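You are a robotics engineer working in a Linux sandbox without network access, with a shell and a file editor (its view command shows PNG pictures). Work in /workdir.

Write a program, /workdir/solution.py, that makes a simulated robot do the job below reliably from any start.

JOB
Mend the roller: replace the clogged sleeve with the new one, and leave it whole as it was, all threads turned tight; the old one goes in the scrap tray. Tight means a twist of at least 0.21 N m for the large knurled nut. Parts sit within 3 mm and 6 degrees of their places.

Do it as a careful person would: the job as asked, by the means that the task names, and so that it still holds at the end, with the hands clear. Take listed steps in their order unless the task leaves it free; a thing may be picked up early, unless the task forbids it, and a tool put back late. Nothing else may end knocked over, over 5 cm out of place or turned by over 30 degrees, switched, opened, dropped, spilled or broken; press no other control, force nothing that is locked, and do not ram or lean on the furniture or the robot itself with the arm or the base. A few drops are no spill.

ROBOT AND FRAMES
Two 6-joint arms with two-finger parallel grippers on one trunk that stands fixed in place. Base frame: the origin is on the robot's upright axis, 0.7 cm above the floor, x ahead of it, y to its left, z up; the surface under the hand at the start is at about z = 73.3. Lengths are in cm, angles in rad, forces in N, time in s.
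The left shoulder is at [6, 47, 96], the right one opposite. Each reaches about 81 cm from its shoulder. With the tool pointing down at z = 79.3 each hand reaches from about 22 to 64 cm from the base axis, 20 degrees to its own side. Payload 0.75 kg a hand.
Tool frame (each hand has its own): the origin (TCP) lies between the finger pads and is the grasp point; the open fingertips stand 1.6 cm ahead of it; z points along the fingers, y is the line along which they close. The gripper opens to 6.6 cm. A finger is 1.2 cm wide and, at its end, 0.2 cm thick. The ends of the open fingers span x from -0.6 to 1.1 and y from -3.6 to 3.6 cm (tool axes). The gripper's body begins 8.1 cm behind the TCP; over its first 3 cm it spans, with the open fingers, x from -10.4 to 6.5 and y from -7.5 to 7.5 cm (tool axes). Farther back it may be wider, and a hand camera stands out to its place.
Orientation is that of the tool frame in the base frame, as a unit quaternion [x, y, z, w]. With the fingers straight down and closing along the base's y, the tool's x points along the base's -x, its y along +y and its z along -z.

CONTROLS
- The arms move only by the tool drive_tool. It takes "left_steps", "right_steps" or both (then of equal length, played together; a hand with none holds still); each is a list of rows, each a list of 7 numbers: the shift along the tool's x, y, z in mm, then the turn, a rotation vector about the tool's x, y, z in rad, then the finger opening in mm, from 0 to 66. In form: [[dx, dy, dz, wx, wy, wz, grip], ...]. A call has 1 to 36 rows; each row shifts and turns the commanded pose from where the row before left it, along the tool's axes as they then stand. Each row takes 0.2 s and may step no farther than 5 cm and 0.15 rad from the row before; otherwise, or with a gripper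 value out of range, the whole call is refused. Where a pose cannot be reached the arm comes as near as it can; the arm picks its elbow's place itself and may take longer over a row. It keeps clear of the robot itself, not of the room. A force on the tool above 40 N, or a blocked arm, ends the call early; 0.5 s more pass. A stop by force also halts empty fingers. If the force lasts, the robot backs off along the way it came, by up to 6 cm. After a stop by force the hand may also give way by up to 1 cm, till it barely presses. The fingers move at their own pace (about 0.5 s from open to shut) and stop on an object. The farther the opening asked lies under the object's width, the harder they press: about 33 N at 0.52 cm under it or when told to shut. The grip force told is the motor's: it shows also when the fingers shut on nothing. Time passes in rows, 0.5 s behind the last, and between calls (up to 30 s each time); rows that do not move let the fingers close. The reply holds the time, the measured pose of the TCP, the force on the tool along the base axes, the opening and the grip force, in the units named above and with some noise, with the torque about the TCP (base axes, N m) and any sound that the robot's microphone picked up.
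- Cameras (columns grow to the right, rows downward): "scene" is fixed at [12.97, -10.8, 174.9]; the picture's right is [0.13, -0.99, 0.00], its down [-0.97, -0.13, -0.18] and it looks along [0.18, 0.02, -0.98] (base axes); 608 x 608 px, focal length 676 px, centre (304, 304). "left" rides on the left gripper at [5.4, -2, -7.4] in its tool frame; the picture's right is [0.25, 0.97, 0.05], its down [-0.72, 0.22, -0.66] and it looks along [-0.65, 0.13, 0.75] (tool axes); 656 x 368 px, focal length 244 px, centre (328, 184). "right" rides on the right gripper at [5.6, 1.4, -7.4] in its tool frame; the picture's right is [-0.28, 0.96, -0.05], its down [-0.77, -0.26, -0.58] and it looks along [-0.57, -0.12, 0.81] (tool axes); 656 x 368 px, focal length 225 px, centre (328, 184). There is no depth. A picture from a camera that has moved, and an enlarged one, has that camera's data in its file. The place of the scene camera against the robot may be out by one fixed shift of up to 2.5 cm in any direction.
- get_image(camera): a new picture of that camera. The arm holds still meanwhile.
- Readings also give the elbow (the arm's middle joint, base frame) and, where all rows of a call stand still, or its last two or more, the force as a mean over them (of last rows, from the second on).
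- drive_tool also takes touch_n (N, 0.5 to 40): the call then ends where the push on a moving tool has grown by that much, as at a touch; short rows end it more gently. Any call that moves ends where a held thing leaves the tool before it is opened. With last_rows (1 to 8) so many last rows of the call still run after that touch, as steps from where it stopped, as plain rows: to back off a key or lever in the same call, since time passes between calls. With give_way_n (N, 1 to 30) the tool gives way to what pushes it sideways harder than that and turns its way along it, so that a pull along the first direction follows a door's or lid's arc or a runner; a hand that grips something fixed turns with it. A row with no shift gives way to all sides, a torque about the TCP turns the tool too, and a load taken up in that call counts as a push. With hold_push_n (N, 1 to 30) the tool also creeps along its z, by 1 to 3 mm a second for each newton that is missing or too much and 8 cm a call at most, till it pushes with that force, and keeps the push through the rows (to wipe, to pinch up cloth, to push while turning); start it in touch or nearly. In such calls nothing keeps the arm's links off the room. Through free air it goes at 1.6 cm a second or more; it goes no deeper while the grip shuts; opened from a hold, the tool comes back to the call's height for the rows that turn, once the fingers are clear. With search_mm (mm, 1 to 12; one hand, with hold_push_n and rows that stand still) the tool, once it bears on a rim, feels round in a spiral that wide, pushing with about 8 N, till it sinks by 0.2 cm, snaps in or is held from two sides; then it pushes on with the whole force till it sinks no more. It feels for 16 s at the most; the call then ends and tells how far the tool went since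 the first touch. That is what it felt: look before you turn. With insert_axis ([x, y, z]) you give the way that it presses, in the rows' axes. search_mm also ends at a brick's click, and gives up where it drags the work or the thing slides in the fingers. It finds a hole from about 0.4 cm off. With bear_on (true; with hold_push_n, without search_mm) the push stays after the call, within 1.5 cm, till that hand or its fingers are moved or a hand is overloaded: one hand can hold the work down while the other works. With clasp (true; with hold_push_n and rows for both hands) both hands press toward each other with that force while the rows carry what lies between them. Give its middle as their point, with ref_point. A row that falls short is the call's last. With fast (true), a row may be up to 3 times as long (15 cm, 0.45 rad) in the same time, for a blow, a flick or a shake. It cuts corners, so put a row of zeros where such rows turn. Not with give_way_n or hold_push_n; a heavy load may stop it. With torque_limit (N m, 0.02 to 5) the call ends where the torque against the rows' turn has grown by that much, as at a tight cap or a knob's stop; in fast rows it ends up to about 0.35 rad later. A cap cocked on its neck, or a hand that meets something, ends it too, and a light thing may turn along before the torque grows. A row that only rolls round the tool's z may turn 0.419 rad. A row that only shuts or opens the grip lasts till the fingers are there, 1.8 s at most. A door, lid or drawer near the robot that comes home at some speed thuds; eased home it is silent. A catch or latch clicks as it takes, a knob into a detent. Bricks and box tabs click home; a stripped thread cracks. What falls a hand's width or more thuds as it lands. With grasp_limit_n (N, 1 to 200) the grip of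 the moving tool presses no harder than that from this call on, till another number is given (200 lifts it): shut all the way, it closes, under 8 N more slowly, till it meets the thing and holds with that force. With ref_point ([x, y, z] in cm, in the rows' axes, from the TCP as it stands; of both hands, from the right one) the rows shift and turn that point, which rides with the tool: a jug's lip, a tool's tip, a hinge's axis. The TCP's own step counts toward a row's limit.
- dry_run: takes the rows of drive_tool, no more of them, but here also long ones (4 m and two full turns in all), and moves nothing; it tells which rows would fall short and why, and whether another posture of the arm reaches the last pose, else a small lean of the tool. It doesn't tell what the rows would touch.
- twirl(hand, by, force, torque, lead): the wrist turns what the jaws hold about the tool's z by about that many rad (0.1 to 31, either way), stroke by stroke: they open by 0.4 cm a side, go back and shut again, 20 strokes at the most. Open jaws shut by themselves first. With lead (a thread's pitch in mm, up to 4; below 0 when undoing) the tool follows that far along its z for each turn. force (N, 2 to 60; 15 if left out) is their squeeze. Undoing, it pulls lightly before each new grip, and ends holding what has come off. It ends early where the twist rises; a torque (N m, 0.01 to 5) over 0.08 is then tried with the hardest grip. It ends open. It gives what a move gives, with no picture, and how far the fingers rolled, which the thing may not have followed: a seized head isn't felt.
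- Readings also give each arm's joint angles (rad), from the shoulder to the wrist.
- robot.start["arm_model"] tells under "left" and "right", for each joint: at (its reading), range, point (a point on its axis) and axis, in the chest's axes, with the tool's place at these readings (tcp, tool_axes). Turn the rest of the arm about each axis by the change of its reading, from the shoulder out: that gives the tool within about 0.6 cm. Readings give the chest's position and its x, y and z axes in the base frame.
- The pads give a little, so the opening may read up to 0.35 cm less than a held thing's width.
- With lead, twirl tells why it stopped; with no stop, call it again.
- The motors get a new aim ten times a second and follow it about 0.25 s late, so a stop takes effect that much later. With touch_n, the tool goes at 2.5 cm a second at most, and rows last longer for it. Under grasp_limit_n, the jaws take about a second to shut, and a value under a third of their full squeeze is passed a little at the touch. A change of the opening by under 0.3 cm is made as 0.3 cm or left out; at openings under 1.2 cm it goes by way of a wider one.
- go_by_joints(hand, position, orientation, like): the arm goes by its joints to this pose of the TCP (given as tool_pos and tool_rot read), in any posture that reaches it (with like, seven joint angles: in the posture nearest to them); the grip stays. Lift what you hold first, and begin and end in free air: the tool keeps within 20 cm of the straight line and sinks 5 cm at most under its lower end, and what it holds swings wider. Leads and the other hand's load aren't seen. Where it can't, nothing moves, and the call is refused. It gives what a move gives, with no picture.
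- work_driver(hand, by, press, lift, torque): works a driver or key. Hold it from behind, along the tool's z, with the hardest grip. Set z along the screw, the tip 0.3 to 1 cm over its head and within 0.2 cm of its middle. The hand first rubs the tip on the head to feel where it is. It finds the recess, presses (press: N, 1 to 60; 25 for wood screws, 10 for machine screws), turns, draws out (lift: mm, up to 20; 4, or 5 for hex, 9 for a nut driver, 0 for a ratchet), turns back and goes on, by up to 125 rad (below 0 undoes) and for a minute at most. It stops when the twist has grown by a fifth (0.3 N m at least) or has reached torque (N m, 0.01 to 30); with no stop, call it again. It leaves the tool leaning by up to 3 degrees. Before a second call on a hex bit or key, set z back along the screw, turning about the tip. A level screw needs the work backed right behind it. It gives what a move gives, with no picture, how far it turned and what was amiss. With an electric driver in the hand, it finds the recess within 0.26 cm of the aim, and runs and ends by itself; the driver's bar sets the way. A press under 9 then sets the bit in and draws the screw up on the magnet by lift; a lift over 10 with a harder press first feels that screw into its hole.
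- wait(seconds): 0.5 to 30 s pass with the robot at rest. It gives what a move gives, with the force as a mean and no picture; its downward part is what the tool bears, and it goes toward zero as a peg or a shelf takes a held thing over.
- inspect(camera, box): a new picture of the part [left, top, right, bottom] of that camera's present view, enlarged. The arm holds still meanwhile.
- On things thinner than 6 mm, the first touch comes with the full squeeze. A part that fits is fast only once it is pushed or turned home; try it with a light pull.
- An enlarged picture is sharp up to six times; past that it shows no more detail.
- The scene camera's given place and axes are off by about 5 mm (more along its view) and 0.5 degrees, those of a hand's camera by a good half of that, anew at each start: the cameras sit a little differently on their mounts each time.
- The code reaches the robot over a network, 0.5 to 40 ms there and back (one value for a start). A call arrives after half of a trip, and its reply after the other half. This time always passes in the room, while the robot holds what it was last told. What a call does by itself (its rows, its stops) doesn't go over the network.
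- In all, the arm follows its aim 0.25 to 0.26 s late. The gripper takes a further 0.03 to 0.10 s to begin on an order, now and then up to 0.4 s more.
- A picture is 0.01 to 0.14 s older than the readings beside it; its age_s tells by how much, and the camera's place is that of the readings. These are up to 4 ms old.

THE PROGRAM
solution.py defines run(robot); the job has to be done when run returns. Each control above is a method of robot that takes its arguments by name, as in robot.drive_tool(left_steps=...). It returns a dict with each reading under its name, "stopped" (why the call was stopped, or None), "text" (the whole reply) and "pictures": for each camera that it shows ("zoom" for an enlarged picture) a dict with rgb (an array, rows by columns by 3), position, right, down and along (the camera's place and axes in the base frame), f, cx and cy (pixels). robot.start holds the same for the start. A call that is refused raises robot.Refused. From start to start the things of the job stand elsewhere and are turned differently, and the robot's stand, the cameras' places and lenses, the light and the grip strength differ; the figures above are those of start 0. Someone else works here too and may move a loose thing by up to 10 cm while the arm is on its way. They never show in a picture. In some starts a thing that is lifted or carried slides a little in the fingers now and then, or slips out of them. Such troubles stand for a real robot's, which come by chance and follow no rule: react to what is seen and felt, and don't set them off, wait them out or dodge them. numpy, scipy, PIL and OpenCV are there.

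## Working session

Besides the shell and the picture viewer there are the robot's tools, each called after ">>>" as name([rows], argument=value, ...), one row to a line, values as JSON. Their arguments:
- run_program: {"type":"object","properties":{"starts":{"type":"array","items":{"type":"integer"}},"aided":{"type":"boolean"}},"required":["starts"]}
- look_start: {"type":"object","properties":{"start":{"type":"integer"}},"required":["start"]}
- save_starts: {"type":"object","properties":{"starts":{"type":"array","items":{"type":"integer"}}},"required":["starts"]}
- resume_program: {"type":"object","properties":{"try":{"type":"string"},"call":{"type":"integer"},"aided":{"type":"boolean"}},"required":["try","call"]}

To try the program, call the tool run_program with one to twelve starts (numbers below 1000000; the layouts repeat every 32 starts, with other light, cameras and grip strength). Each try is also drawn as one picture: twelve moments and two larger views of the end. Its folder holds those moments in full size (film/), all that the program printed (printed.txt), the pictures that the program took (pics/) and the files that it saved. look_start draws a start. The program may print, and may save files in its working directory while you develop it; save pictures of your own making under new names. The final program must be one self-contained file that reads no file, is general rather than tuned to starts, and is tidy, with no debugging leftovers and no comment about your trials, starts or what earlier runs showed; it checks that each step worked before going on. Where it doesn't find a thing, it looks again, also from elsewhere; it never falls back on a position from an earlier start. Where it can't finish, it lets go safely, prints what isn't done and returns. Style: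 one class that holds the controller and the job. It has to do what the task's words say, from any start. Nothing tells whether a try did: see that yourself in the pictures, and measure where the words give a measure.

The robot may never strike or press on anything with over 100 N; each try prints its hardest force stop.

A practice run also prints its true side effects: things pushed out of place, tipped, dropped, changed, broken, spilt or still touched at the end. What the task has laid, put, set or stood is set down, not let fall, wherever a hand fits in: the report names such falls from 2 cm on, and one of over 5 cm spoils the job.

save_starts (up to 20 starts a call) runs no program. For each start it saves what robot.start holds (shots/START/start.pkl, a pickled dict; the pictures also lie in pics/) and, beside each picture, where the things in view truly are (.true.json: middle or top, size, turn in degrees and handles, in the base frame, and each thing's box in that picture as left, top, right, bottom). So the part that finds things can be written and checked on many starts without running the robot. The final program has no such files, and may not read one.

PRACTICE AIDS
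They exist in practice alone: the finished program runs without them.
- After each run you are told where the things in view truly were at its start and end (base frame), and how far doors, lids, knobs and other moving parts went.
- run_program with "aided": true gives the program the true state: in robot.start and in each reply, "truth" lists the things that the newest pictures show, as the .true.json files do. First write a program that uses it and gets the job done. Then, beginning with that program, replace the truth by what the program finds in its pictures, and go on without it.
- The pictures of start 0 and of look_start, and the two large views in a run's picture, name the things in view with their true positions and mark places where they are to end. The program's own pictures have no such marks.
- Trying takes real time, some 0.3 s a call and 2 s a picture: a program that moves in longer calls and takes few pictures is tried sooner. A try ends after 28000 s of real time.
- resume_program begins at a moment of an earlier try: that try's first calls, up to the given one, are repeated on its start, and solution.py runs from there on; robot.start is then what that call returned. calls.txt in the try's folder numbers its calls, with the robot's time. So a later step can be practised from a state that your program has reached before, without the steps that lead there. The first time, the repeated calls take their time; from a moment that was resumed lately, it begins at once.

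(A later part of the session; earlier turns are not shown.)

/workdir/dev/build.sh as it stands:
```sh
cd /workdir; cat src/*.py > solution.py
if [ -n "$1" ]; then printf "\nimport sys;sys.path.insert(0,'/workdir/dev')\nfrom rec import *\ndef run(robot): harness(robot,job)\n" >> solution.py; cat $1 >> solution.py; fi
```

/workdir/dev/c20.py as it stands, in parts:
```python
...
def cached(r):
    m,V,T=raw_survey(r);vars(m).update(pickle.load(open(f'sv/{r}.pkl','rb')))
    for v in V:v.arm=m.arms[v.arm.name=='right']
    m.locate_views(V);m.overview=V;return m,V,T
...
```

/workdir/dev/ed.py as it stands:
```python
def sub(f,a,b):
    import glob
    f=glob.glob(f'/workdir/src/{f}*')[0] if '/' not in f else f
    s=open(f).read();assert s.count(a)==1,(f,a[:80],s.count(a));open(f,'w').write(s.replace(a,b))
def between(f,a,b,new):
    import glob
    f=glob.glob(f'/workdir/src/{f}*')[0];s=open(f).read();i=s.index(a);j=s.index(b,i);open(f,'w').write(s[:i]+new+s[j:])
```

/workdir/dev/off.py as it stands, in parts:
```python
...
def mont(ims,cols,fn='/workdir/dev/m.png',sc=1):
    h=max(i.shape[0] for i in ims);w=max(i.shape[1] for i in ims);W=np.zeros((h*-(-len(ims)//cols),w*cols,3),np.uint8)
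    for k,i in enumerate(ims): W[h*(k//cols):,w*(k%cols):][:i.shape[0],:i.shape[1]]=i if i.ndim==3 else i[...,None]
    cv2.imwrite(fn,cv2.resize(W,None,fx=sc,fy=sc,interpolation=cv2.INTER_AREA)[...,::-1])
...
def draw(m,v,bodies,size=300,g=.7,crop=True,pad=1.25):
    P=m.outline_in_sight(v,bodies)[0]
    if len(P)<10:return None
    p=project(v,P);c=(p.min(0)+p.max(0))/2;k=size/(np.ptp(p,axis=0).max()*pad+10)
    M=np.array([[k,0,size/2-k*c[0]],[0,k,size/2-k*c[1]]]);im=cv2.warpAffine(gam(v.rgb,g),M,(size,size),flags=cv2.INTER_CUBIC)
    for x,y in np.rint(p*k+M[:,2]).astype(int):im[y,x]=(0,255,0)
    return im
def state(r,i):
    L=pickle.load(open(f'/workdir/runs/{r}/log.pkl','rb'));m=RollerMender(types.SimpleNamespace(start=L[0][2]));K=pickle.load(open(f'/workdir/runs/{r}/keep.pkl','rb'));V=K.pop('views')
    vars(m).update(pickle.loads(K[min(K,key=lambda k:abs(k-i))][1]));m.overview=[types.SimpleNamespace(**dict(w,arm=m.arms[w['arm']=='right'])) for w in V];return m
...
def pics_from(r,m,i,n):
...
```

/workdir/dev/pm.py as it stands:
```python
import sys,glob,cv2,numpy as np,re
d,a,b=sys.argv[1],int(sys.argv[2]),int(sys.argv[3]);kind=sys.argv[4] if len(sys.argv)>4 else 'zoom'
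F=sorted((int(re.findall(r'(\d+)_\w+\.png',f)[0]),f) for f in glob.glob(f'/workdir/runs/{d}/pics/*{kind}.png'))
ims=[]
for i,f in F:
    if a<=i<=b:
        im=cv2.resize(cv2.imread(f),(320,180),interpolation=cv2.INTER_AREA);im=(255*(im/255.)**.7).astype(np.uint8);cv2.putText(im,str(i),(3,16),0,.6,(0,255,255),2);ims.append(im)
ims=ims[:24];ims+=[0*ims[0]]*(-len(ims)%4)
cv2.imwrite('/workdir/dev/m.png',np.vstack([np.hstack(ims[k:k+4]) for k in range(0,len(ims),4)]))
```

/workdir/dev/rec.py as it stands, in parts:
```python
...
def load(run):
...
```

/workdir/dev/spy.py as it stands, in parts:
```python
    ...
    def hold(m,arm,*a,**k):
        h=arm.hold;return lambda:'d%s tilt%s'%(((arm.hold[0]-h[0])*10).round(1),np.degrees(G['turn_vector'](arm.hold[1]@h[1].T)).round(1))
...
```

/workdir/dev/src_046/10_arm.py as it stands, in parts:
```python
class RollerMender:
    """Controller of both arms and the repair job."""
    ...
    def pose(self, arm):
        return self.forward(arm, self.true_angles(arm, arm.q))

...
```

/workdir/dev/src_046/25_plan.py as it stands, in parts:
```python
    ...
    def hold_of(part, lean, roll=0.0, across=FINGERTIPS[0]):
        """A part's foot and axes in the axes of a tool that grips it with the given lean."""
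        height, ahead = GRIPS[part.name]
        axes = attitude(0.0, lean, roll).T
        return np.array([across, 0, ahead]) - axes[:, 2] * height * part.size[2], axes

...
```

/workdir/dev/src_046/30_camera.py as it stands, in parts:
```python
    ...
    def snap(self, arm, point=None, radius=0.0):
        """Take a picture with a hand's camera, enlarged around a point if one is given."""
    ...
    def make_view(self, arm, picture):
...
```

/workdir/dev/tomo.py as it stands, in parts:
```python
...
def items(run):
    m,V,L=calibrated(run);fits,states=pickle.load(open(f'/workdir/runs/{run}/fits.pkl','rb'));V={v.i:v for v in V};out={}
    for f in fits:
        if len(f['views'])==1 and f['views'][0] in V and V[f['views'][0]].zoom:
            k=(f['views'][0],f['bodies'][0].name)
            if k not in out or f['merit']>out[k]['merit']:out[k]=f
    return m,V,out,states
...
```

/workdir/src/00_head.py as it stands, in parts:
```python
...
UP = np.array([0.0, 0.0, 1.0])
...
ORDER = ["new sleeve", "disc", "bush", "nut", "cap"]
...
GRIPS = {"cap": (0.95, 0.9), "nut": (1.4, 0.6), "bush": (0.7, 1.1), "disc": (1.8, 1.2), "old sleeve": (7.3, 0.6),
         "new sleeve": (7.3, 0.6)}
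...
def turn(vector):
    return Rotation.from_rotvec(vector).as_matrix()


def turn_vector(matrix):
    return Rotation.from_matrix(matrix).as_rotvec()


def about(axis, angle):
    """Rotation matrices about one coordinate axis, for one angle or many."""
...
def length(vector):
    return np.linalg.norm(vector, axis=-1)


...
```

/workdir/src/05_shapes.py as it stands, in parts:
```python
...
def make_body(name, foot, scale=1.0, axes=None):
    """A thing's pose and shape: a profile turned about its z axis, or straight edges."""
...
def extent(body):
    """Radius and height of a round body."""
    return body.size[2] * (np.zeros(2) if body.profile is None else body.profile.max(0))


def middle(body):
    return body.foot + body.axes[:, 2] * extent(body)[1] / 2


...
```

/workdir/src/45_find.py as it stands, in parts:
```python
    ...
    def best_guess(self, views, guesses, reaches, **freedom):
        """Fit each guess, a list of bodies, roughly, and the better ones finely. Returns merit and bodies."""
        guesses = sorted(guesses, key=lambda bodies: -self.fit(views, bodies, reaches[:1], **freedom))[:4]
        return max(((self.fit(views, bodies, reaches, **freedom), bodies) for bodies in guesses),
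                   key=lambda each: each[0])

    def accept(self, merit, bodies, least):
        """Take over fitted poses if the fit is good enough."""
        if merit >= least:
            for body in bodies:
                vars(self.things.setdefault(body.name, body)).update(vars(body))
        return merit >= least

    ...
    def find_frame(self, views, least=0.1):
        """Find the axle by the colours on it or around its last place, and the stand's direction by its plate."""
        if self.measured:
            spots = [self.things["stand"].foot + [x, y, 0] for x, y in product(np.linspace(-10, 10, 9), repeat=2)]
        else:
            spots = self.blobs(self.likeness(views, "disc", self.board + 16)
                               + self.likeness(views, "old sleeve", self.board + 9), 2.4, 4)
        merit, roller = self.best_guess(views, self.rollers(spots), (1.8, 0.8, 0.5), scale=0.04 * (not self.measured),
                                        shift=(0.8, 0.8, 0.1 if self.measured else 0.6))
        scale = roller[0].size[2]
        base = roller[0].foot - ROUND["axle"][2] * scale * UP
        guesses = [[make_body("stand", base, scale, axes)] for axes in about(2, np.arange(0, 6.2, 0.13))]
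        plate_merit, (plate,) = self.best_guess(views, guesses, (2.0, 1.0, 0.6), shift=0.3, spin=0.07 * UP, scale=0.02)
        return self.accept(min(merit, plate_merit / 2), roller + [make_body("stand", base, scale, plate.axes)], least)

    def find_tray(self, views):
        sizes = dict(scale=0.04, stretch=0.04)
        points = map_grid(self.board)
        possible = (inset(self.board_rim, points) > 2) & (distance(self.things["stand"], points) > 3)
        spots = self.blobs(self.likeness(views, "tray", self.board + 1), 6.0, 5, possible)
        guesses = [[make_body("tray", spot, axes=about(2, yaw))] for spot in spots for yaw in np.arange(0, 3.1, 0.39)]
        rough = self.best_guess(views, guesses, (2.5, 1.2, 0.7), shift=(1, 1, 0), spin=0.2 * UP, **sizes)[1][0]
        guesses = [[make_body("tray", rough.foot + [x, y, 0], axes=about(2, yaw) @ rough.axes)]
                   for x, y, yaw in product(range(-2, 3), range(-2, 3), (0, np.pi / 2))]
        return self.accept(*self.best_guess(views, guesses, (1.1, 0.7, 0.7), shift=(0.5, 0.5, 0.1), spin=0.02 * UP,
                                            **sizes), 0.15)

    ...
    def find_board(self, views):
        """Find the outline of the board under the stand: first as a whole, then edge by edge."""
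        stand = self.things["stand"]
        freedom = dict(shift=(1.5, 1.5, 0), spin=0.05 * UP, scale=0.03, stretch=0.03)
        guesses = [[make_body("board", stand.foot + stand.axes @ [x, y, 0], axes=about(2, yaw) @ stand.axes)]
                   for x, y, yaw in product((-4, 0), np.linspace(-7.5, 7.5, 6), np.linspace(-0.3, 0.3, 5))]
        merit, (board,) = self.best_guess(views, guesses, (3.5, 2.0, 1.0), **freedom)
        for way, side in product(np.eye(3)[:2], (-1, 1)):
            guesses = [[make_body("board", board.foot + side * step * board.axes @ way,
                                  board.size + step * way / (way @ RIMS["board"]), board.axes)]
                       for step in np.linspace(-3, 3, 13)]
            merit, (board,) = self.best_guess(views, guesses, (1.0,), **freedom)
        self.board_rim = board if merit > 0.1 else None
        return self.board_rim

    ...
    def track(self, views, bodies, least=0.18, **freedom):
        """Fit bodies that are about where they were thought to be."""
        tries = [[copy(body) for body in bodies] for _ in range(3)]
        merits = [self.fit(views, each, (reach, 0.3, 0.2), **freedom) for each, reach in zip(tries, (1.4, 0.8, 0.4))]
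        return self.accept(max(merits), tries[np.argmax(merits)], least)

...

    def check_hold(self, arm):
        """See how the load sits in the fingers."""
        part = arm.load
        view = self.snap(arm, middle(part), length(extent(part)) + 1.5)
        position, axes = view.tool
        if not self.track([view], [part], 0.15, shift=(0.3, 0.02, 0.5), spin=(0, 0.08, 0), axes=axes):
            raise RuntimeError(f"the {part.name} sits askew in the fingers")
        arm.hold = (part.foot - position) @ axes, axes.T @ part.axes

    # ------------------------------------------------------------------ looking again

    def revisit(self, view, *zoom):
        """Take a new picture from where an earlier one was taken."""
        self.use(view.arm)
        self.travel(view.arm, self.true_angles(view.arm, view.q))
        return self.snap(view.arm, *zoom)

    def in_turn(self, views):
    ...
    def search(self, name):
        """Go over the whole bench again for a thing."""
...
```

```bash
cd /workdir/dev; export OMP_NUM_THREADS=1 OPENBLAS_NUM_THREADS=1; cat > c22.py <<'E'
from c20 import *
H=np.array([[[8,s*1.35,10],[20,s*1.35,10]] for s in(-1,1)]);ims=[]
for f in sorted(glob.glob('sv/*.pkl'))[6*int(sys.argv[1])::12]:
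    r=f[3:-4];m,V,T=cached(r);st=m.things['stand'];A=st.axes;s=''
    for hd,fr in((0,dict(shift=.3,scale=.02)),(0,dict(shift=.1)),(1,dict(shift=.1))):
        def mk(a):
            b=make_body('stand',st.foot,st.size[2],a@A)
            if hd:b.edges=np.vstack([b.edges,H])
            return [b]
        for ang in(np.array([-.065,.065]),np.arange(.6,5.7,.13)):
            me,(b,)=m.best_guess(V,[mk(a) for a in about(2,ang)],(2.,1.,.8),spin=.05*UP,**fr);s+=' %.2f@%d'%(me,np.degrees(turn_vector(b.axes@A.T)[2]))
            if hd and len(ang)==2:ims.append(draw(m,V[1],[b]))
        s+=' |'
    print(r,s,flush=True)
if sys.argv[1]=='0':mont([i for i in ims if i is not None][:4],4)
E
timeout 570 python3 c22.py 0 > a.txt 2>&1 & timeout 570 python3 c22.py 1 > b.txt 2>&1; wait; cat a.txt b.txt
```

```text
030_start12  0.44@0 0.22@-89 | 0.32@0 0.21@-89 | 0.26@0 0.14@-89 |
031_start50  0.39@0 0.22@-90 | 0.29@0 0.18@-90 | 0.26@0 0.11@-90 |
036_start60  0.41@0 0.23@-89 | 0.32@0 0.22@-90 | 0.24@0 0.14@-90 |
037_start103  0.38@0 0.26@-89 | 0.32@0 0.17@-90 | 0.25@0 0.11@-90 |
039_start116  0.38@0 0.21@-90 | 0.30@0 0.21@-90 | 0.23@0 0.15@-89 |
041_start124  0.44@0 0.24@-89 | 0.33@0 0.22@-89 | 0.27@0 0.14@-90 |
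042_start142  0.37@0 0.23@-89 | 0.24@0 0.23@-89 | 0.20@0 0.17@-90 |
047_start149  0.44@0 0.22@-89 | 0.34@0 0.19@-90 | 0.26@0 0.12@-89 |
030_start19  0.42@0 0.23@-90 | 0.32@0 0.23@-90 | 0.25@0 0.16@-90 |
035_start54  0.46@0 0.27@-89 | 0.38@0 0.24@90 | 0.30@0 0.17@89 |
036_start70  0.39@0 0.30@-89 | 0.31@0 0.27@90 | 0.24@0 0.18@89 |
039_start110  0.40@0 0.24@-90 | 0.26@0 0.24@-90 | 0.21@0 0.18@-90 |
040_start122  0.43@0 0.31@-89 | 0.32@0 0.18@-89 | 0.26@0 0.12@-87 |
041_start46  0.39@0 0.25@-90 | 0.27@0 0.25@-90 | 0.21@0 0.18@-90 |
046_start143  0.42@0 0.23@-90 | 0.29@0 0.22@85 | 0.25@0 0.14@85 |
```

View /workdir/dev/m.png

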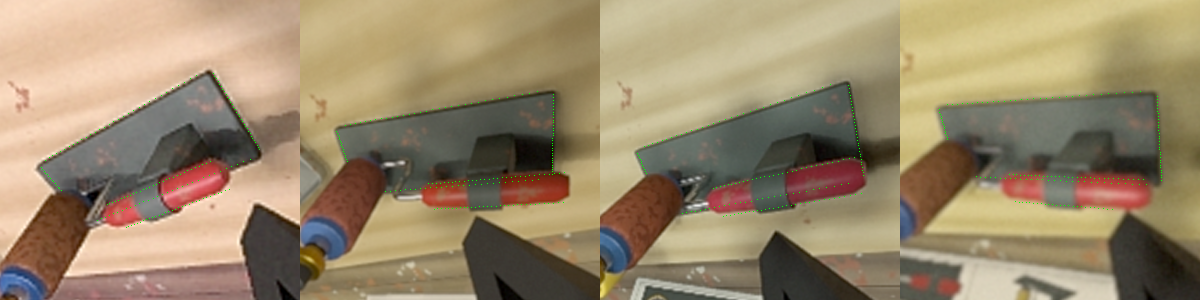

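```bash
cd /workdir/dev; export OMP_NUM_THREADS=1 OPENBLAS_NUM_THREADS=1; python3 - <<'E'
from ed import *
sub('45','(2.0, 1.0, 0.6), shift=0.3, spin=0.07 * UP, scale=0.02)','(2.0, 1.0, 0.8), shift=0.3, spin=0.06 * UP, scale=0.02)')
sub('45','min(merit, plate_merit / 2)','min(merit, plate_merit - 0.18)')
sub('45','''self.board_rim = board if merit > 0.1 else None''','''self.board_rim = board if merit > 0.21 + np.abs(board.size - 1).max() / 2 else None''')
sub('45','''**sizes), 0.15)''','''**sizes), 0.19)''')
between('45','    def check_hold','    # ------------------------------------------------------------------ looking again','''    def check_hold(self, arm):
        """See how the load sits in the fingers, in which it may have slid or swung."""
        part = arm.load
        view = self.snap(arm, middle(part), length(extent(part)) + 1.5)
        position, axes = view.tool
        freedom = dict(shift=(0.3, 0.02, 0.5), spin=(0, 0.08, 0), axes=axes)
        steady = self.track([view], [part], 0.15, **freedom)
        if not steady:
            pinch = position + GRIPS[part.name][1] * axes[:, 2]
            guesses = [[make_body(part.name, pinch + swing @ (part.foot - pinch), part.size[2], swing @ part.axes)]
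                       for swing in turn(np.outer(np.linspace(-1.2, 1.2, 17), axes[:, 1]))]
            self.accept(*self.best_guess([view], guesses, (0.8, 0.3, 0.2), **freedom), 0.24)
        arm.hold = (part.foot - position) @ axes, axes.T @ part.axes
        if not steady:
            raise RuntimeError(f"the {part.name} sits askew in the fingers")

''')
E
cat > c23.py <<'E'
from c20 import *
ims=[]
def go(m,arm,v,show=True):
    p=arm.load;arm.q=v.q;pos,ax=m.pose(arm);p.foot,p.axes=pos+ax@arm.hold[0],ax@arm.hold[1];h=arm.hold;m.snap=lambda *a:v
    ac=RollerMender.accept
    m.accept=lambda me,*a:(print(' %.2f'%me,end=''),ac(m,me,*a))[1]
    try:m.check_hold(arm)
    except RuntimeError as e:print('',e,end='')
    print('',np.degrees(turn_vector(arm.hold[1]@h[1].T)));ims.append(draw(m,v,[p]))
m,V,T=cached('047_start144');arm=m.arms[0];p=arm.load=m.things['old sleeve'];m.stack=[];arm.width=5.5
for n in ORDER[1:]:del m.things[n]
arm.hold=m.hold_of(p,.25)
for i in(719,726):
    f=f'/workdir/runs/047_start144/pics/{i}_zoom.';go(m,arm,m.make_view(arm,dict(json.load(open(f+'json')),rgb=cv2.imread(f+'png')[...,::-1])))
r='045_start120';m=state(r,860);arm=m.arms[1];h=arm.hold;V,T=pics_from(r,m,859,1);go(m,arm,V[0])
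mont(ims,4)
E
python3 c23.py
```

```text
 0.30 [ 0.    8.86 -0.  ]
 0.04 0.40 the old sleeve sits askew in the fingers [ 0.   37.54  0.  ]
 0.12 0.18 the old sleeve sits askew in the fingers [-0.  0.  0.]
```

View /workdir/dev/m.png

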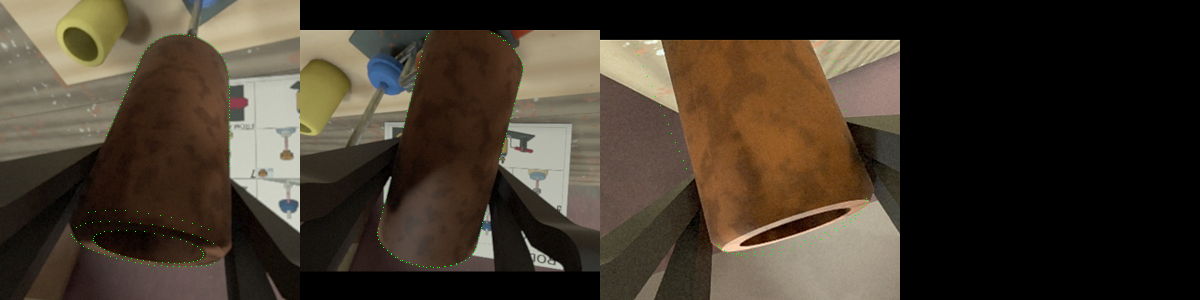

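```bash
cd /workdir; sh dev/build.sh; python3 -m py_compile solution.py; awk 'length>120' solution.py; cp solution.py dev/final_048.py; rm -rf dev/src_048; cp -r src dev/src_048; sed -n '/def find_frame/,/def find_tray/p' solution.py
```

```text
        return self.accept(min(merit, plate_merit - 0.18), roller + [make_body("stand", base, scale, plate.axes)], least)
    def find_frame(self, views, least=0.1):
        """Find the axle by the colours on it or around its last place, and the stand's direction by its plate."""
        if self.measured:
            spots = [self.things["stand"].foot + [x, y, 0] for x, y in product(np.linspace(-10, 10, 9), repeat=2)]
        else:
            spots = self.blobs(self.likeness(views, "disc", self.board + 16)
                               + self.likeness(views, "old sleeve", self.board + 9), 2.4, 4)
        merit, roller = self.best_guess(views, self.rollers(spots), (1.8, 0.8, 0.5), scale=0.04 * (not self.measured),
                                        shift=(0.8, 0.8, 0.1 if self.measured else 0.6))
        scale = roller[0].size[2]
        base = roller[0].foot - ROUND["axle"][2] * scale * UP
        guesses = [[make_body("stand", base, scale, axes)] for axes in about(2, np.arange(0, 6.2, 0.13))]
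        plate_merit, (plate,) = self.best_guess(views, guesses, (2.0, 1.0, 0.8), shift=0.3, spin=0.06 * UP, scale=0.02)
        return self.accept(min(merit, plate_merit - 0.18), roller + [make_body("stand", base, scale, plate.axes)], least)

    def find_tray(self, views):
```

>>> run_program(starts=[176,154,155,156,157,158,159,160,161,162])

```text
start 176: the program ran to its end; ended at 1240 s after 975 calls; force stops 0; side effects: none; picture: runs/050_start176/film.png
truly, at the start (base frame, cm): new sleeve middle [52.7, -0.1, 80.9], turned -61.0 degrees; blue end disc middle [51.0, 14.8, 91.6], turned -68.0 degrees; steel bush middle [51.0, 14.8, 93.5], turned -68.0 degrees; large knurled nut middle [51.0, 14.8, 95.2], turned -68.0 degrees; black tip cap middle [51.0, 14.8, 97.7], turned -68.0 degrees; clogged sleeve middle [51.0, 14.8, 86.3], turned -68.0 degrees; scrap top [37.3, -4.8, 75.9], turned 105.0 degrees; paint roller frame middle [47.8, 22.5, 86.6], turned -68.0 degrees; scrap tray middle [37.3, -4.8, 76.8], turned 105.0 degrees; roller job board middle [45.2, 13.2, 75.1], turned -87.0 degrees
truly, at the end (base frame, cm): new sleeve middle [51.0, 14.6, 86.3], turned -60.0 degrees; blue end disc middle [50.9, 14.7, 91.6], turned -73.0 degrees; steel bush middle [50.9, 14.6, 93.4], turned -64.0 degrees; large knurled nut middle [50.9, 14.7, 95.2], turned 152.0 degrees; black tip cap middle [50.9, 14.7, 97.7], turned -65.0 degrees; clogged sleeve middle [37.4, -4.9, 81.3], turned -95.0 degrees; scrap top [37.4, -4.8, 75.9], turned 105.0 degrees
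The roller is mended, and the old sleeve is in the scrap tray.

start 154: the program ran to its end; ended at 1419 s after 1184 calls; force stops 0; side effects: none; picture: runs/050_start154/film.png
truly, at the start (base frame, cm): new sleeve middle [44.0, -25.2, 79.4], turned 154.0 degrees; blue end disc middle [40.6, 0.9, 89.9], turned -91.0 degrees; steel bush middle [40.6, 0.9, 91.7], turned -91.0 degrees; large knurled nut middle [40.6, 0.9, 93.4], turned -91.0 degrees; black tip cap middle [40.6, 0.9, 95.8], turned -91.0 degrees; clogged sleeve middle [40.6, 0.9, 84.7], turned -91.0 degrees; scrap top [25.2, -22.6, 74.5], turned 91.0 degrees; paint roller frame middle [40.7, 9.1, 84.9], turned -91.0 degrees; scrap tray middle [25.2, -22.6, 75.2], turned 91.0 degrees; roller job board middle [34.9, -2.8, 73.6], turned -96.0 degrees
truly, at the end (base frame, cm): blue end disc middle [40.5, 1.0, 79.5], turned -91.0 degrees; new sleeve middle [40.5, 1.0, 84.7], turned 162.0 degrees; blue end disc middle [40.4, 1.0, 89.9], turned -89.0 degrees; steel bush middle [40.4, 1.0, 91.6], turned -87.0 degrees; large knurled nut middle [40.4, 0.9, 93.3], turned -104.0 degrees; black tip cap middle [40.4, 0.9, 95.8], turned -90.0 degrees; clogged sleeve middle [24.8, -22.5, 79.8], turned -128.0 degrees; scrap top [25.2, -22.5, 74.5], turned 91.0 degrees
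Trouble: the new sleeve is not where it was.
The roller is mended, and the old sleeve is in the scrap tray.

start 155: the program ran to its end; ended at 1316 s after 1082 calls; force stops 0; side effects: none; picture: runs/050_start155/film.png
truly, at the start (base frame, cm): blue end disc middle [45.8, 6.5, 80.1], turned -106.0 degrees; new sleeve middle [50.5, -11.8, 80.0], turned 5.0 degrees; blue end disc middle [45.8, 6.5, 89.1], turned -106.0 degrees; steel bush middle [45.8, 6.5, 90.7], turned -106.0 degrees; large knurled nut middle [45.8, 6.5, 92.3], turned 153.0 degrees; black tip cap middle [45.8, 6.5, 94.4], turned -106.0 degrees; clogged sleeve middle [45.8, 6.5, 84.6], turned -106.0 degrees; scrap top [34.7, -16.1, 75.8], turned 90.0 degrees; paint roller frame middle [47.7, 13.4, 84.9], turned -106.0 degrees; scrap tray middle [34.7, -16.1, 76.6], turned 90.0 degrees; roller job board middle [44.1, 3.7, 75.0], turned -93.0 degrees
truly, at the end (base frame, cm): blue end disc middle [44.3, 6.5, 80.1], turned -111.0 degrees; new sleeve middle [44.4, 6.5, 84.6], turned 31.0 degrees; blue end disc middle [44.3, 6.5, 89.2], turned -114.0 degrees; steel bush middle [44.3, 6.5, 90.7], turned -114.0 degrees; large knurled nut middle [44.3, 6.5, 92.2], turned -130.0 degrees; black tip cap middle [44.3, 6.5, 94.4], turned -101.0 degrees; clogged sleeve middle [34.8, -16.4, 80.4], turned -114.0 degrees; scrap top [34.7, -16.2, 75.8], turned 90.0 degrees
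Trouble: the new sleeve is not where it was.
The roller is mended, and the old sleeve is in the scrap tray.

start 156: the program ran to its end; ended at 1220 s after 1028 calls; force stops 0; side effects: none; picture: runs/050_start156/film.png
truly, at the start (base frame, cm): blue end disc middle [40.4, 2.8, 79.6], turned -87.0 degrees; new sleeve middle [48.8, -9.4, 79.4], turned 91.0 degrees; blue end disc middle [40.4, 2.8, 89.9], turned -87.0 degrees; steel bush middle [40.4, 2.8, 91.7], turned -87.0 degrees; large knurled nut middle [40.4, 2.8, 93.4], turned -87.0 degrees; black tip cap middle [40.4, 2.8, 95.9], turned -87.0 degrees; clogged sleeve middle [40.4, 2.8, 84.7], turned -87.0 degrees; scrap top [29.1, -19.6, 74.6], turned 94.0 degrees; paint roller frame middle [39.9, 10.9, 85.0], turned -87.0 degrees; scrap tray middle [29.1, -19.6, 75.4], turned 94.0 degrees; roller job board middle [36.1, 0.4, 73.7], turned -88.0 degrees
truly, at the end (base frame, cm): blue end disc middle [39.7, 2.9, 79.5], turned -88.0 degrees; new sleeve middle [39.7, 3.0, 84.7], turned 104.0 degrees; blue end disc middle [39.7, 3.0, 89.9], turned -89.0 degrees; steel bush middle [39.7, 2.8, 91.7], turned -79.0 degrees; large knurled nut middle [39.7, 2.9, 93.4], turned 112.0 degrees; black tip cap middle [39.7, 2.9, 95.9], turned -89.0 degrees; clogged sleeve middle [29.0, -19.6, 79.9], turned -87.0 degrees; scrap top [29.1, -19.5, 74.6], turned 94.0 degrees
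Trouble: the bush slipped out of the fingers.
Trouble: the bush slipped out of the fingers.
The roller is mended, and the old sleeve is in the scrap tray.

start 157: the program ran to its end; ended at 1499 s after 1223 calls; force stops 3, the hardest at 40 N; side effects: rl frame was pushed out of place; picture: runs/050_start157/film.png
truly, at the start (base frame, cm): blue end disc middle [38.4, 4.3, 80.0], turned -89.0 degrees; new sleeve middle [35.8, -13.1, 79.9], turned 164.0 degrees; blue end disc middle [38.4, 4.3, 89.2], turned -89.0 degrees; steel bush middle [38.3, 4.3, 90.8], turned -89.0 degrees; large knurled nut middle [38.4, 4.3, 92.3], turned -89.0 degrees; black tip cap middle [38.4, 4.3, 94.5], turned -89.0 degrees; clogged sleeve middle [38.4, 4.3, 84.6], turned -89.0 degrees; scrap top [25.8, -15.6, 75.7], turned 85.0 degrees; paint roller frame middle [38.2, 11.6, 84.9], turned -89.0 degrees; scrap tray middle [25.8, -15.6, 76.5], turned 85.0 degrees; roller job board middle [34.9, 1.8, 74.8], turned -95.0 degrees; roller leaflet middle [67.8, 9.2, 87.6], turned -84.0 degrees
truly, at the end (base frame, cm): blue end disc middle [35.8, -2.7, 80.0], turned -99.0 degrees; new sleeve middle [35.7, -2.7, 84.6], turned 170.0 degrees; blue end disc middle [35.8, -2.8, 89.2], turned -104.0 degrees; steel bush middle [35.8, -2.8, 90.8], turned -96.0 degrees; large knurled nut middle [35.8, -2.7, 92.3], turned 157.0 degrees; black tip cap middle [35.8, -2.7, 94.5], turned -80.0 degrees; clogged sleeve middle [25.8, -15.7, 80.4], turned -111.0 degrees; scrap top [25.8, -15.6, 75.7], turned 85.0 degrees
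Trouble: the left arm was stopped.
Trouble: the left arm was stopped.
Trouble: the left arm was stopped.
The roller is mended, and the old sleeve is in the scrap tray.

start 158: the program ran to its end; ended at 1625 s after 1375 calls; force stops 0; side effects: none; picture: runs/050_start158/film.png
truly, at the start (base frame, cm): new sleeve middle [46.6, -2.5, 79.8], turned 113.0 degrees; blue end disc middle [37.5, 1.9, 90.3], turned -89.0 degrees; steel bush middle [37.5, 1.9, 92.2], turned -89.0 degrees; large knurled nut middle [37.5, 1.9, 94.0], turned -79.0 degrees; black tip cap middle [37.5, 1.9, 96.4], turned -89.0 degrees; clogged sleeve middle [37.5, 1.9, 85.1], turned -89.0 degrees; scrap top [27.8, -18.0, 74.8], turned 91.0 degrees; paint roller frame middle [37.4, 10.1, 85.4], turned -89.0 degrees; scrap tray middle [27.8, -18.0, 75.6], turned 91.0 degrees; roller job board middle [33.4, 0.5, 74.0], turned -85.0 degrees
truly, at the end (base frame, cm): blue end disc middle [37.2, 2.0, 79.9], turned -92.0 degrees; new sleeve middle [37.2, 2.0, 85.1], turned 110.0 degrees; blue end disc middle [37.2, 2.0, 90.3], turned -79.0 degrees; steel bush middle [37.2, 2.0, 92.1], turned 83.0 degrees; large knurled nut middle [37.1, 2.0, 93.9], turned -104.0 degrees; black tip cap middle [37.1, 2.0, 96.4], turned -141.0 degrees; clogged sleeve middle [27.3, -17.6, 80.2], turned -104.0 degrees; scrap top [27.4, -17.7, 74.8], turned 88.0 degrees
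Trouble: the bush slipped out of the fingers.
Trouble: the bush sits askew in the fingers.
Trouble: the bush slipped out of the fingers.
The roller is mended, and the old sleeve is in the scrap tray.

start 159: the program ran to its end; ended at 1437 s after 1229 calls; force stops 0; side effects: none; picture: runs/050_start159/film.png
truly, at the start (base frame, cm): blue end disc middle [42.2, 3.4, 80.2], turned -114.0 degrees; new sleeve middle [39.9, -10.8, 80.1], turned -124.0 degrees; blue end disc middle [42.2, 3.4, 90.3], turned -114.0 degrees; steel bush middle [42.2, 3.4, 92.1], turned -114.0 degrees; large knurled nut middle [42.2, 3.4, 94.0], turned 90.0 degrees; black tip cap middle [42.2, 3.4, 96.2], turned -114.0 degrees; clogged sleeve middle [42.2, 3.4, 85.3], turned -114.0 degrees; scrap top [29.3, -16.4, 75.3], turned 85.0 degrees; scrap tray middle [29.3, -16.4, 76.1], turned 85.0 degrees; paint roller frame middle [45.6, 10.7, 85.5], turned -114.0 degrees; roller job board middle [39.1, 2.4, 74.5], turned -95.0 degrees
truly, at the end (base frame, cm): blue end disc middle [41.8, 3.3, 80.2], turned -117.0 degrees; new sleeve middle [41.8, 3.4, 85.2], turned 148.0 degrees; blue end disc middle [41.8, 3.3, 90.3], turned -124.0 degrees; steel bush middle [41.7, 3.3, 92.1], turned -121.0 degrees; large knurled nut middle [41.8, 3.3, 93.7], turned -99.0 degrees; black tip cap middle [41.8, 3.3, 96.2], turned -120.0 degrees; clogged sleeve middle [29.4, -16.1, 80.5], turned 69.0 degrees; scrap top [29.3, -16.4, 75.3], turned 85.0 degrees
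Trouble: there is no level place under the old sleeve.
Trouble: the new sleeve is not where it was.
Trouble: the nut slipped out of the fingers.
The roller is mended, and the old sleeve is in the scrap tray.

start 160: the program ran to its end; ended at 1059 s after 866 calls; force stops 0; side effects: none; picture: runs/050_start160/film.png
truly, at the start (base frame, cm): blue end disc middle [37.2, -2.4, 79.1], turned -86.0 degrees; new sleeve middle [39.5, -22.4, 79.1], turned -85.0 degrees; blue end disc middle [37.2, -2.4, 88.6], turned -86.0 degrees; steel bush middle [37.2, -2.4, 90.2], turned -86.0 degrees; large knurled nut middle [37.2, -2.4, 92.0], turned 149.0 degrees; black tip cap middle [37.2, -2.4, 94.1], turned -86.0 degrees; clogged sleeve middle [37.2, -2.4, 83.9], turned -86.0 degrees; scrap top [26.4, -21.8, 74.7], turned 86.0 degrees; paint roller frame middle [36.7, 5.1, 84.1], turned -86.0 degrees; roller job board middle [34.2, -5.0, 73.8], turned -93.0 degrees; scrap tray middle [26.4, -21.8, 75.5], turned 86.0 degrees
truly, at the end (base frame, cm): blue end disc middle [36.7, -2.7, 79.2], turned -88.0 degrees; new sleeve middle [36.6, -2.7, 83.9], turned -64.0 degrees; blue end disc middle [36.7, -2.7, 88.6], turned -78.0 degrees; steel bush middle [36.7, -2.8, 90.2], turned -88.0 degrees; large knurled nut middle [36.7, -2.8, 91.8], turned -63.0 degrees; black tip cap middle [36.7, -2.8, 94.1], turned -89.0 degrees; clogged sleeve middle [26.3, -22.1, 79.5], turned -102.0 degrees; scrap top [26.4, -21.7, 74.7], turned 86.0 degrees
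The roller is mended, and the old sleeve is in the scrap tray.

start 161: the program ran to its end; ended at 1211 s after 1054 calls; force stops 0; side effects: none; picture: runs/050_start161/film.png
truly, at the start (base frame, cm): blue end disc middle [46.5, 6.9, 79.6], turned -41.0 degrees; new sleeve middle [46.9, 20.6, 79.5], turned 96.0 degrees; blue end disc middle [46.5, 6.9, 89.3], turned -41.0 degrees; steel bush middle [46.5, 6.9, 91.0], turned -41.0 degrees; large knurled nut middle [46.5, 6.9, 92.7], turned -1.0 degrees; black tip cap middle [46.5, 6.9, 94.9], turned -41.0 degrees; clogged sleeve middle [46.5, 6.9, 84.5], turned -41.0 degrees; scrap top [47.6, -16.7, 75.0], turned 130.0 degrees; paint roller frame middle [40.7, 12.0, 84.7], turned -41.0 degrees; roller job board middle [42.2, 2.4, 74.2], turned -50.0 degrees; scrap tray middle [47.6, -16.7, 75.8], turned 130.0 degrees
truly, at the end (base frame, cm): blue end disc middle [46.6, 6.7, 79.6], turned -46.0 degrees; new sleeve middle [46.6, 6.7, 84.5], turned 94.0 degrees; blue end disc middle [46.6, 6.7, 89.3], turned -35.0 degrees; steel bush middle [46.6, 6.7, 91.0], turned -48.0 degrees; large knurled nut middle [46.6, 6.8, 92.6], turned -73.0 degrees; black tip cap middle [46.6, 6.8, 94.9], turned -56.0 degrees; clogged sleeve middle [47.9, -16.6, 79.9], turned 32.0 degrees; scrap top [47.7, -16.7, 75.0], turned 130.0 degrees
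Trouble: the cap is not where it was.
The roller is mended, and the old sleeve is in the scrap tray.

start 162: the program ran to its end; ended at 2213 s after 1607 calls; force stops 0; side effects: none; picture: runs/050_start162/film.png
truly, at the start (base frame, cm): blue end disc middle [39.7, 1.8, 79.9], turned -79.0 degrees; new sleeve middle [45.0, -8.2, 79.8], turned 89.0 degrees; blue end disc middle [39.7, 1.8, 89.5], turned -79.0 degrees; steel bush middle [39.7, 1.8, 91.2], turned -79.0 degrees; large knurled nut middle [39.8, 1.8, 92.8], turned -79.0 degrees; black tip cap middle [39.8, 1.8, 95.1], turned -79.0 degrees; clogged sleeve middle [39.7, 1.8, 84.7], turned -79.0 degrees; scrap top [26.4, -20.7, 75.3], turned 87.0 degrees; paint roller frame middle [38.3, 9.2, 85.0], turned -79.0 degrees; scrap tray middle [26.4, -20.7, 76.1], turned 87.0 degrees; roller job board middle [32.9, -1.6, 74.4], turned -90.0 degrees; roller leaflet middle [64.0, 7.0, 87.3], turned -88.0 degrees
truly, at the end (base frame, cm): blue end disc middle [38.9, -0.4, 79.9], turned -61.0 degrees; new sleeve middle [38.9, -0.3, 84.7], turned 103.0 degrees; blue end disc middle [38.9, -0.4, 89.5], turned -68.0 degrees; steel bush middle [38.9, -0.3, 91.2], turned -61.0 degrees; large knurled nut middle [38.9, -0.4, 92.7], turned -172.0 degrees; black tip cap middle [38.9, -0.4, 95.1], turned -96.0 degrees; clogged sleeve middle [26.3, -21.0, 80.2], turned -73.0 degrees; scrap top [26.4, -20.7, 75.3], turned 87.0 degrees
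Trouble: the roller, its board, the new sleeve and the tray are not all in sight.
Trouble: the left arm was stopped.
Trouble: the left arm was stopped.
Trouble: the left arm was stopped.
Trouble: the left arm was stopped.
Trouble: the left arm was stopped.
The roller is mended, and the old sleeve is in the scrap tray.
```

```bash
cd /workdir; for s in 157 162; do grep -v " s \(go_by_joints\|drive_tool\|wait\|inspect\|get_image\)$" runs/050_start$s/calls.txt | head -8; done; python3 - <<'E'
import glob,pickle,re,numpy as np
seen={}
for d in sorted(glob.glob('runs/03[5689]_*')+glob.glob('runs/04[0136]_*')):
    try:L=pickle.load(open(d+'/log.pkl','rb'))
    except Exception:continue
    i=next((i for i,(n,k,x) in enumerate(L) if re.search('heard.*pop',x.get('text',''))),None)
    if i is None:continue
    h='left' if 'left_steps' in L[i][1] else 'right'
    j=max(j for j in range(i) if L[j][2].get(h+'_finger_force',0)<3)
    z=[L[k][2][h+'_tool_pos'][2] for k in range(j,i)];F=[L[k][2][h+'_wrist_force'][2] for k in range(j,i)]
    seen[int(d.split('start')[1])]='%s lift%.1f F%d g%d'%(h[0],max(z)-z[0],-min(F),L[i-1][2][h+'_finger_force'])
print(' | '.join(f'{k}({k%32}) {v}' for k,v in sorted(seen.items(),key=lambda e:e[0]%32)))
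E
python3 dev/pm.py 050_start157 75 330; cp dev/m.png dev/m157.png
```

```text
64(0) r lift0.0 F7 g33 | 128(0) r lift0.0 F13 g33 | 65(1) l lift0.0 F12 g32 | 129(1) l lift0.2 F13 g32 | 130(2) l lift0.0 F16 g33 | 67(3) l lift0.1 F18 g32 | 131(3) l lift0.3 F24 g33 | 132(4) r lift0.0 F10 g33 | 133(5) l lift0.3 F25 g33 | 70(6) l lift0.2 F24 g33 | 102(6) l lift0.4 F23 g33 | 135(7) r lift0.0 F15 g33 | 73(9) r lift0.6 F23 g32 | 138(10) l lift0.1 F14 g32 | 43(11) l lift0.3 F22 g33 | 139(11) r lift0.0 F17 g32 | 107(11) r lift0.0 F14 g32 | 44(12) r lift0.8 F20 g32 | 108(12) r lift0.0 F13 g33 | 46(14) l lift0.2 F17 g32 | 110(14) l lift0.1 F18 g32 | 111(15) r lift0.0 F13 g33 | 143(15) r lift0.4 F21 g33 | 112(16) l lift0.0 F0 g32 | 113(17) l lift0.0 F10 g33 | 114(18) l lift0.2 F18 g33 | 115(19) l lift0.0 F13 g33 | 52(20) l lift0.0 F3 g32 | 116(20) l lift0.2 F18 g32 | 53(21) l lift0.0 F11 g33 | 117(21) l lift0.0 F14 g33 | 54(22) l lift0.1 F7 g33 | 118(22) l lift0.2 F20 g33 | 55(23) l lift0.0 F8 g33 | 119(23) l lift0.1 F21 g33 | 56(24) l lift0.0 F15 g33 | 120(24) l lift0.0 F20 g32 | 57(25) l lift0.0 F11 g33 | 121(25) l lift0.0 F9 g33 | 58(26) l lift0.0 F19 g32 | 122(26) l lift0.0 F13 g32 | 59(27) l lift0.2 F9 g33 | 123(27) l lift0.0 F7 g33 | 60(28) l lift0.0 F16 g33 | 124(28) l lift0.2 F21 g33 | 93(29) l lift0.3 F21 g32 | 125(29) l lift0.0 F13 g33 | 62(30) l lift0.0 F5 g32 | 126(30) l lift0.1 F22 g32 | 63(31) l lift0.0 F13 g32 | 127(31) l lift0.1 F16 g32
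```

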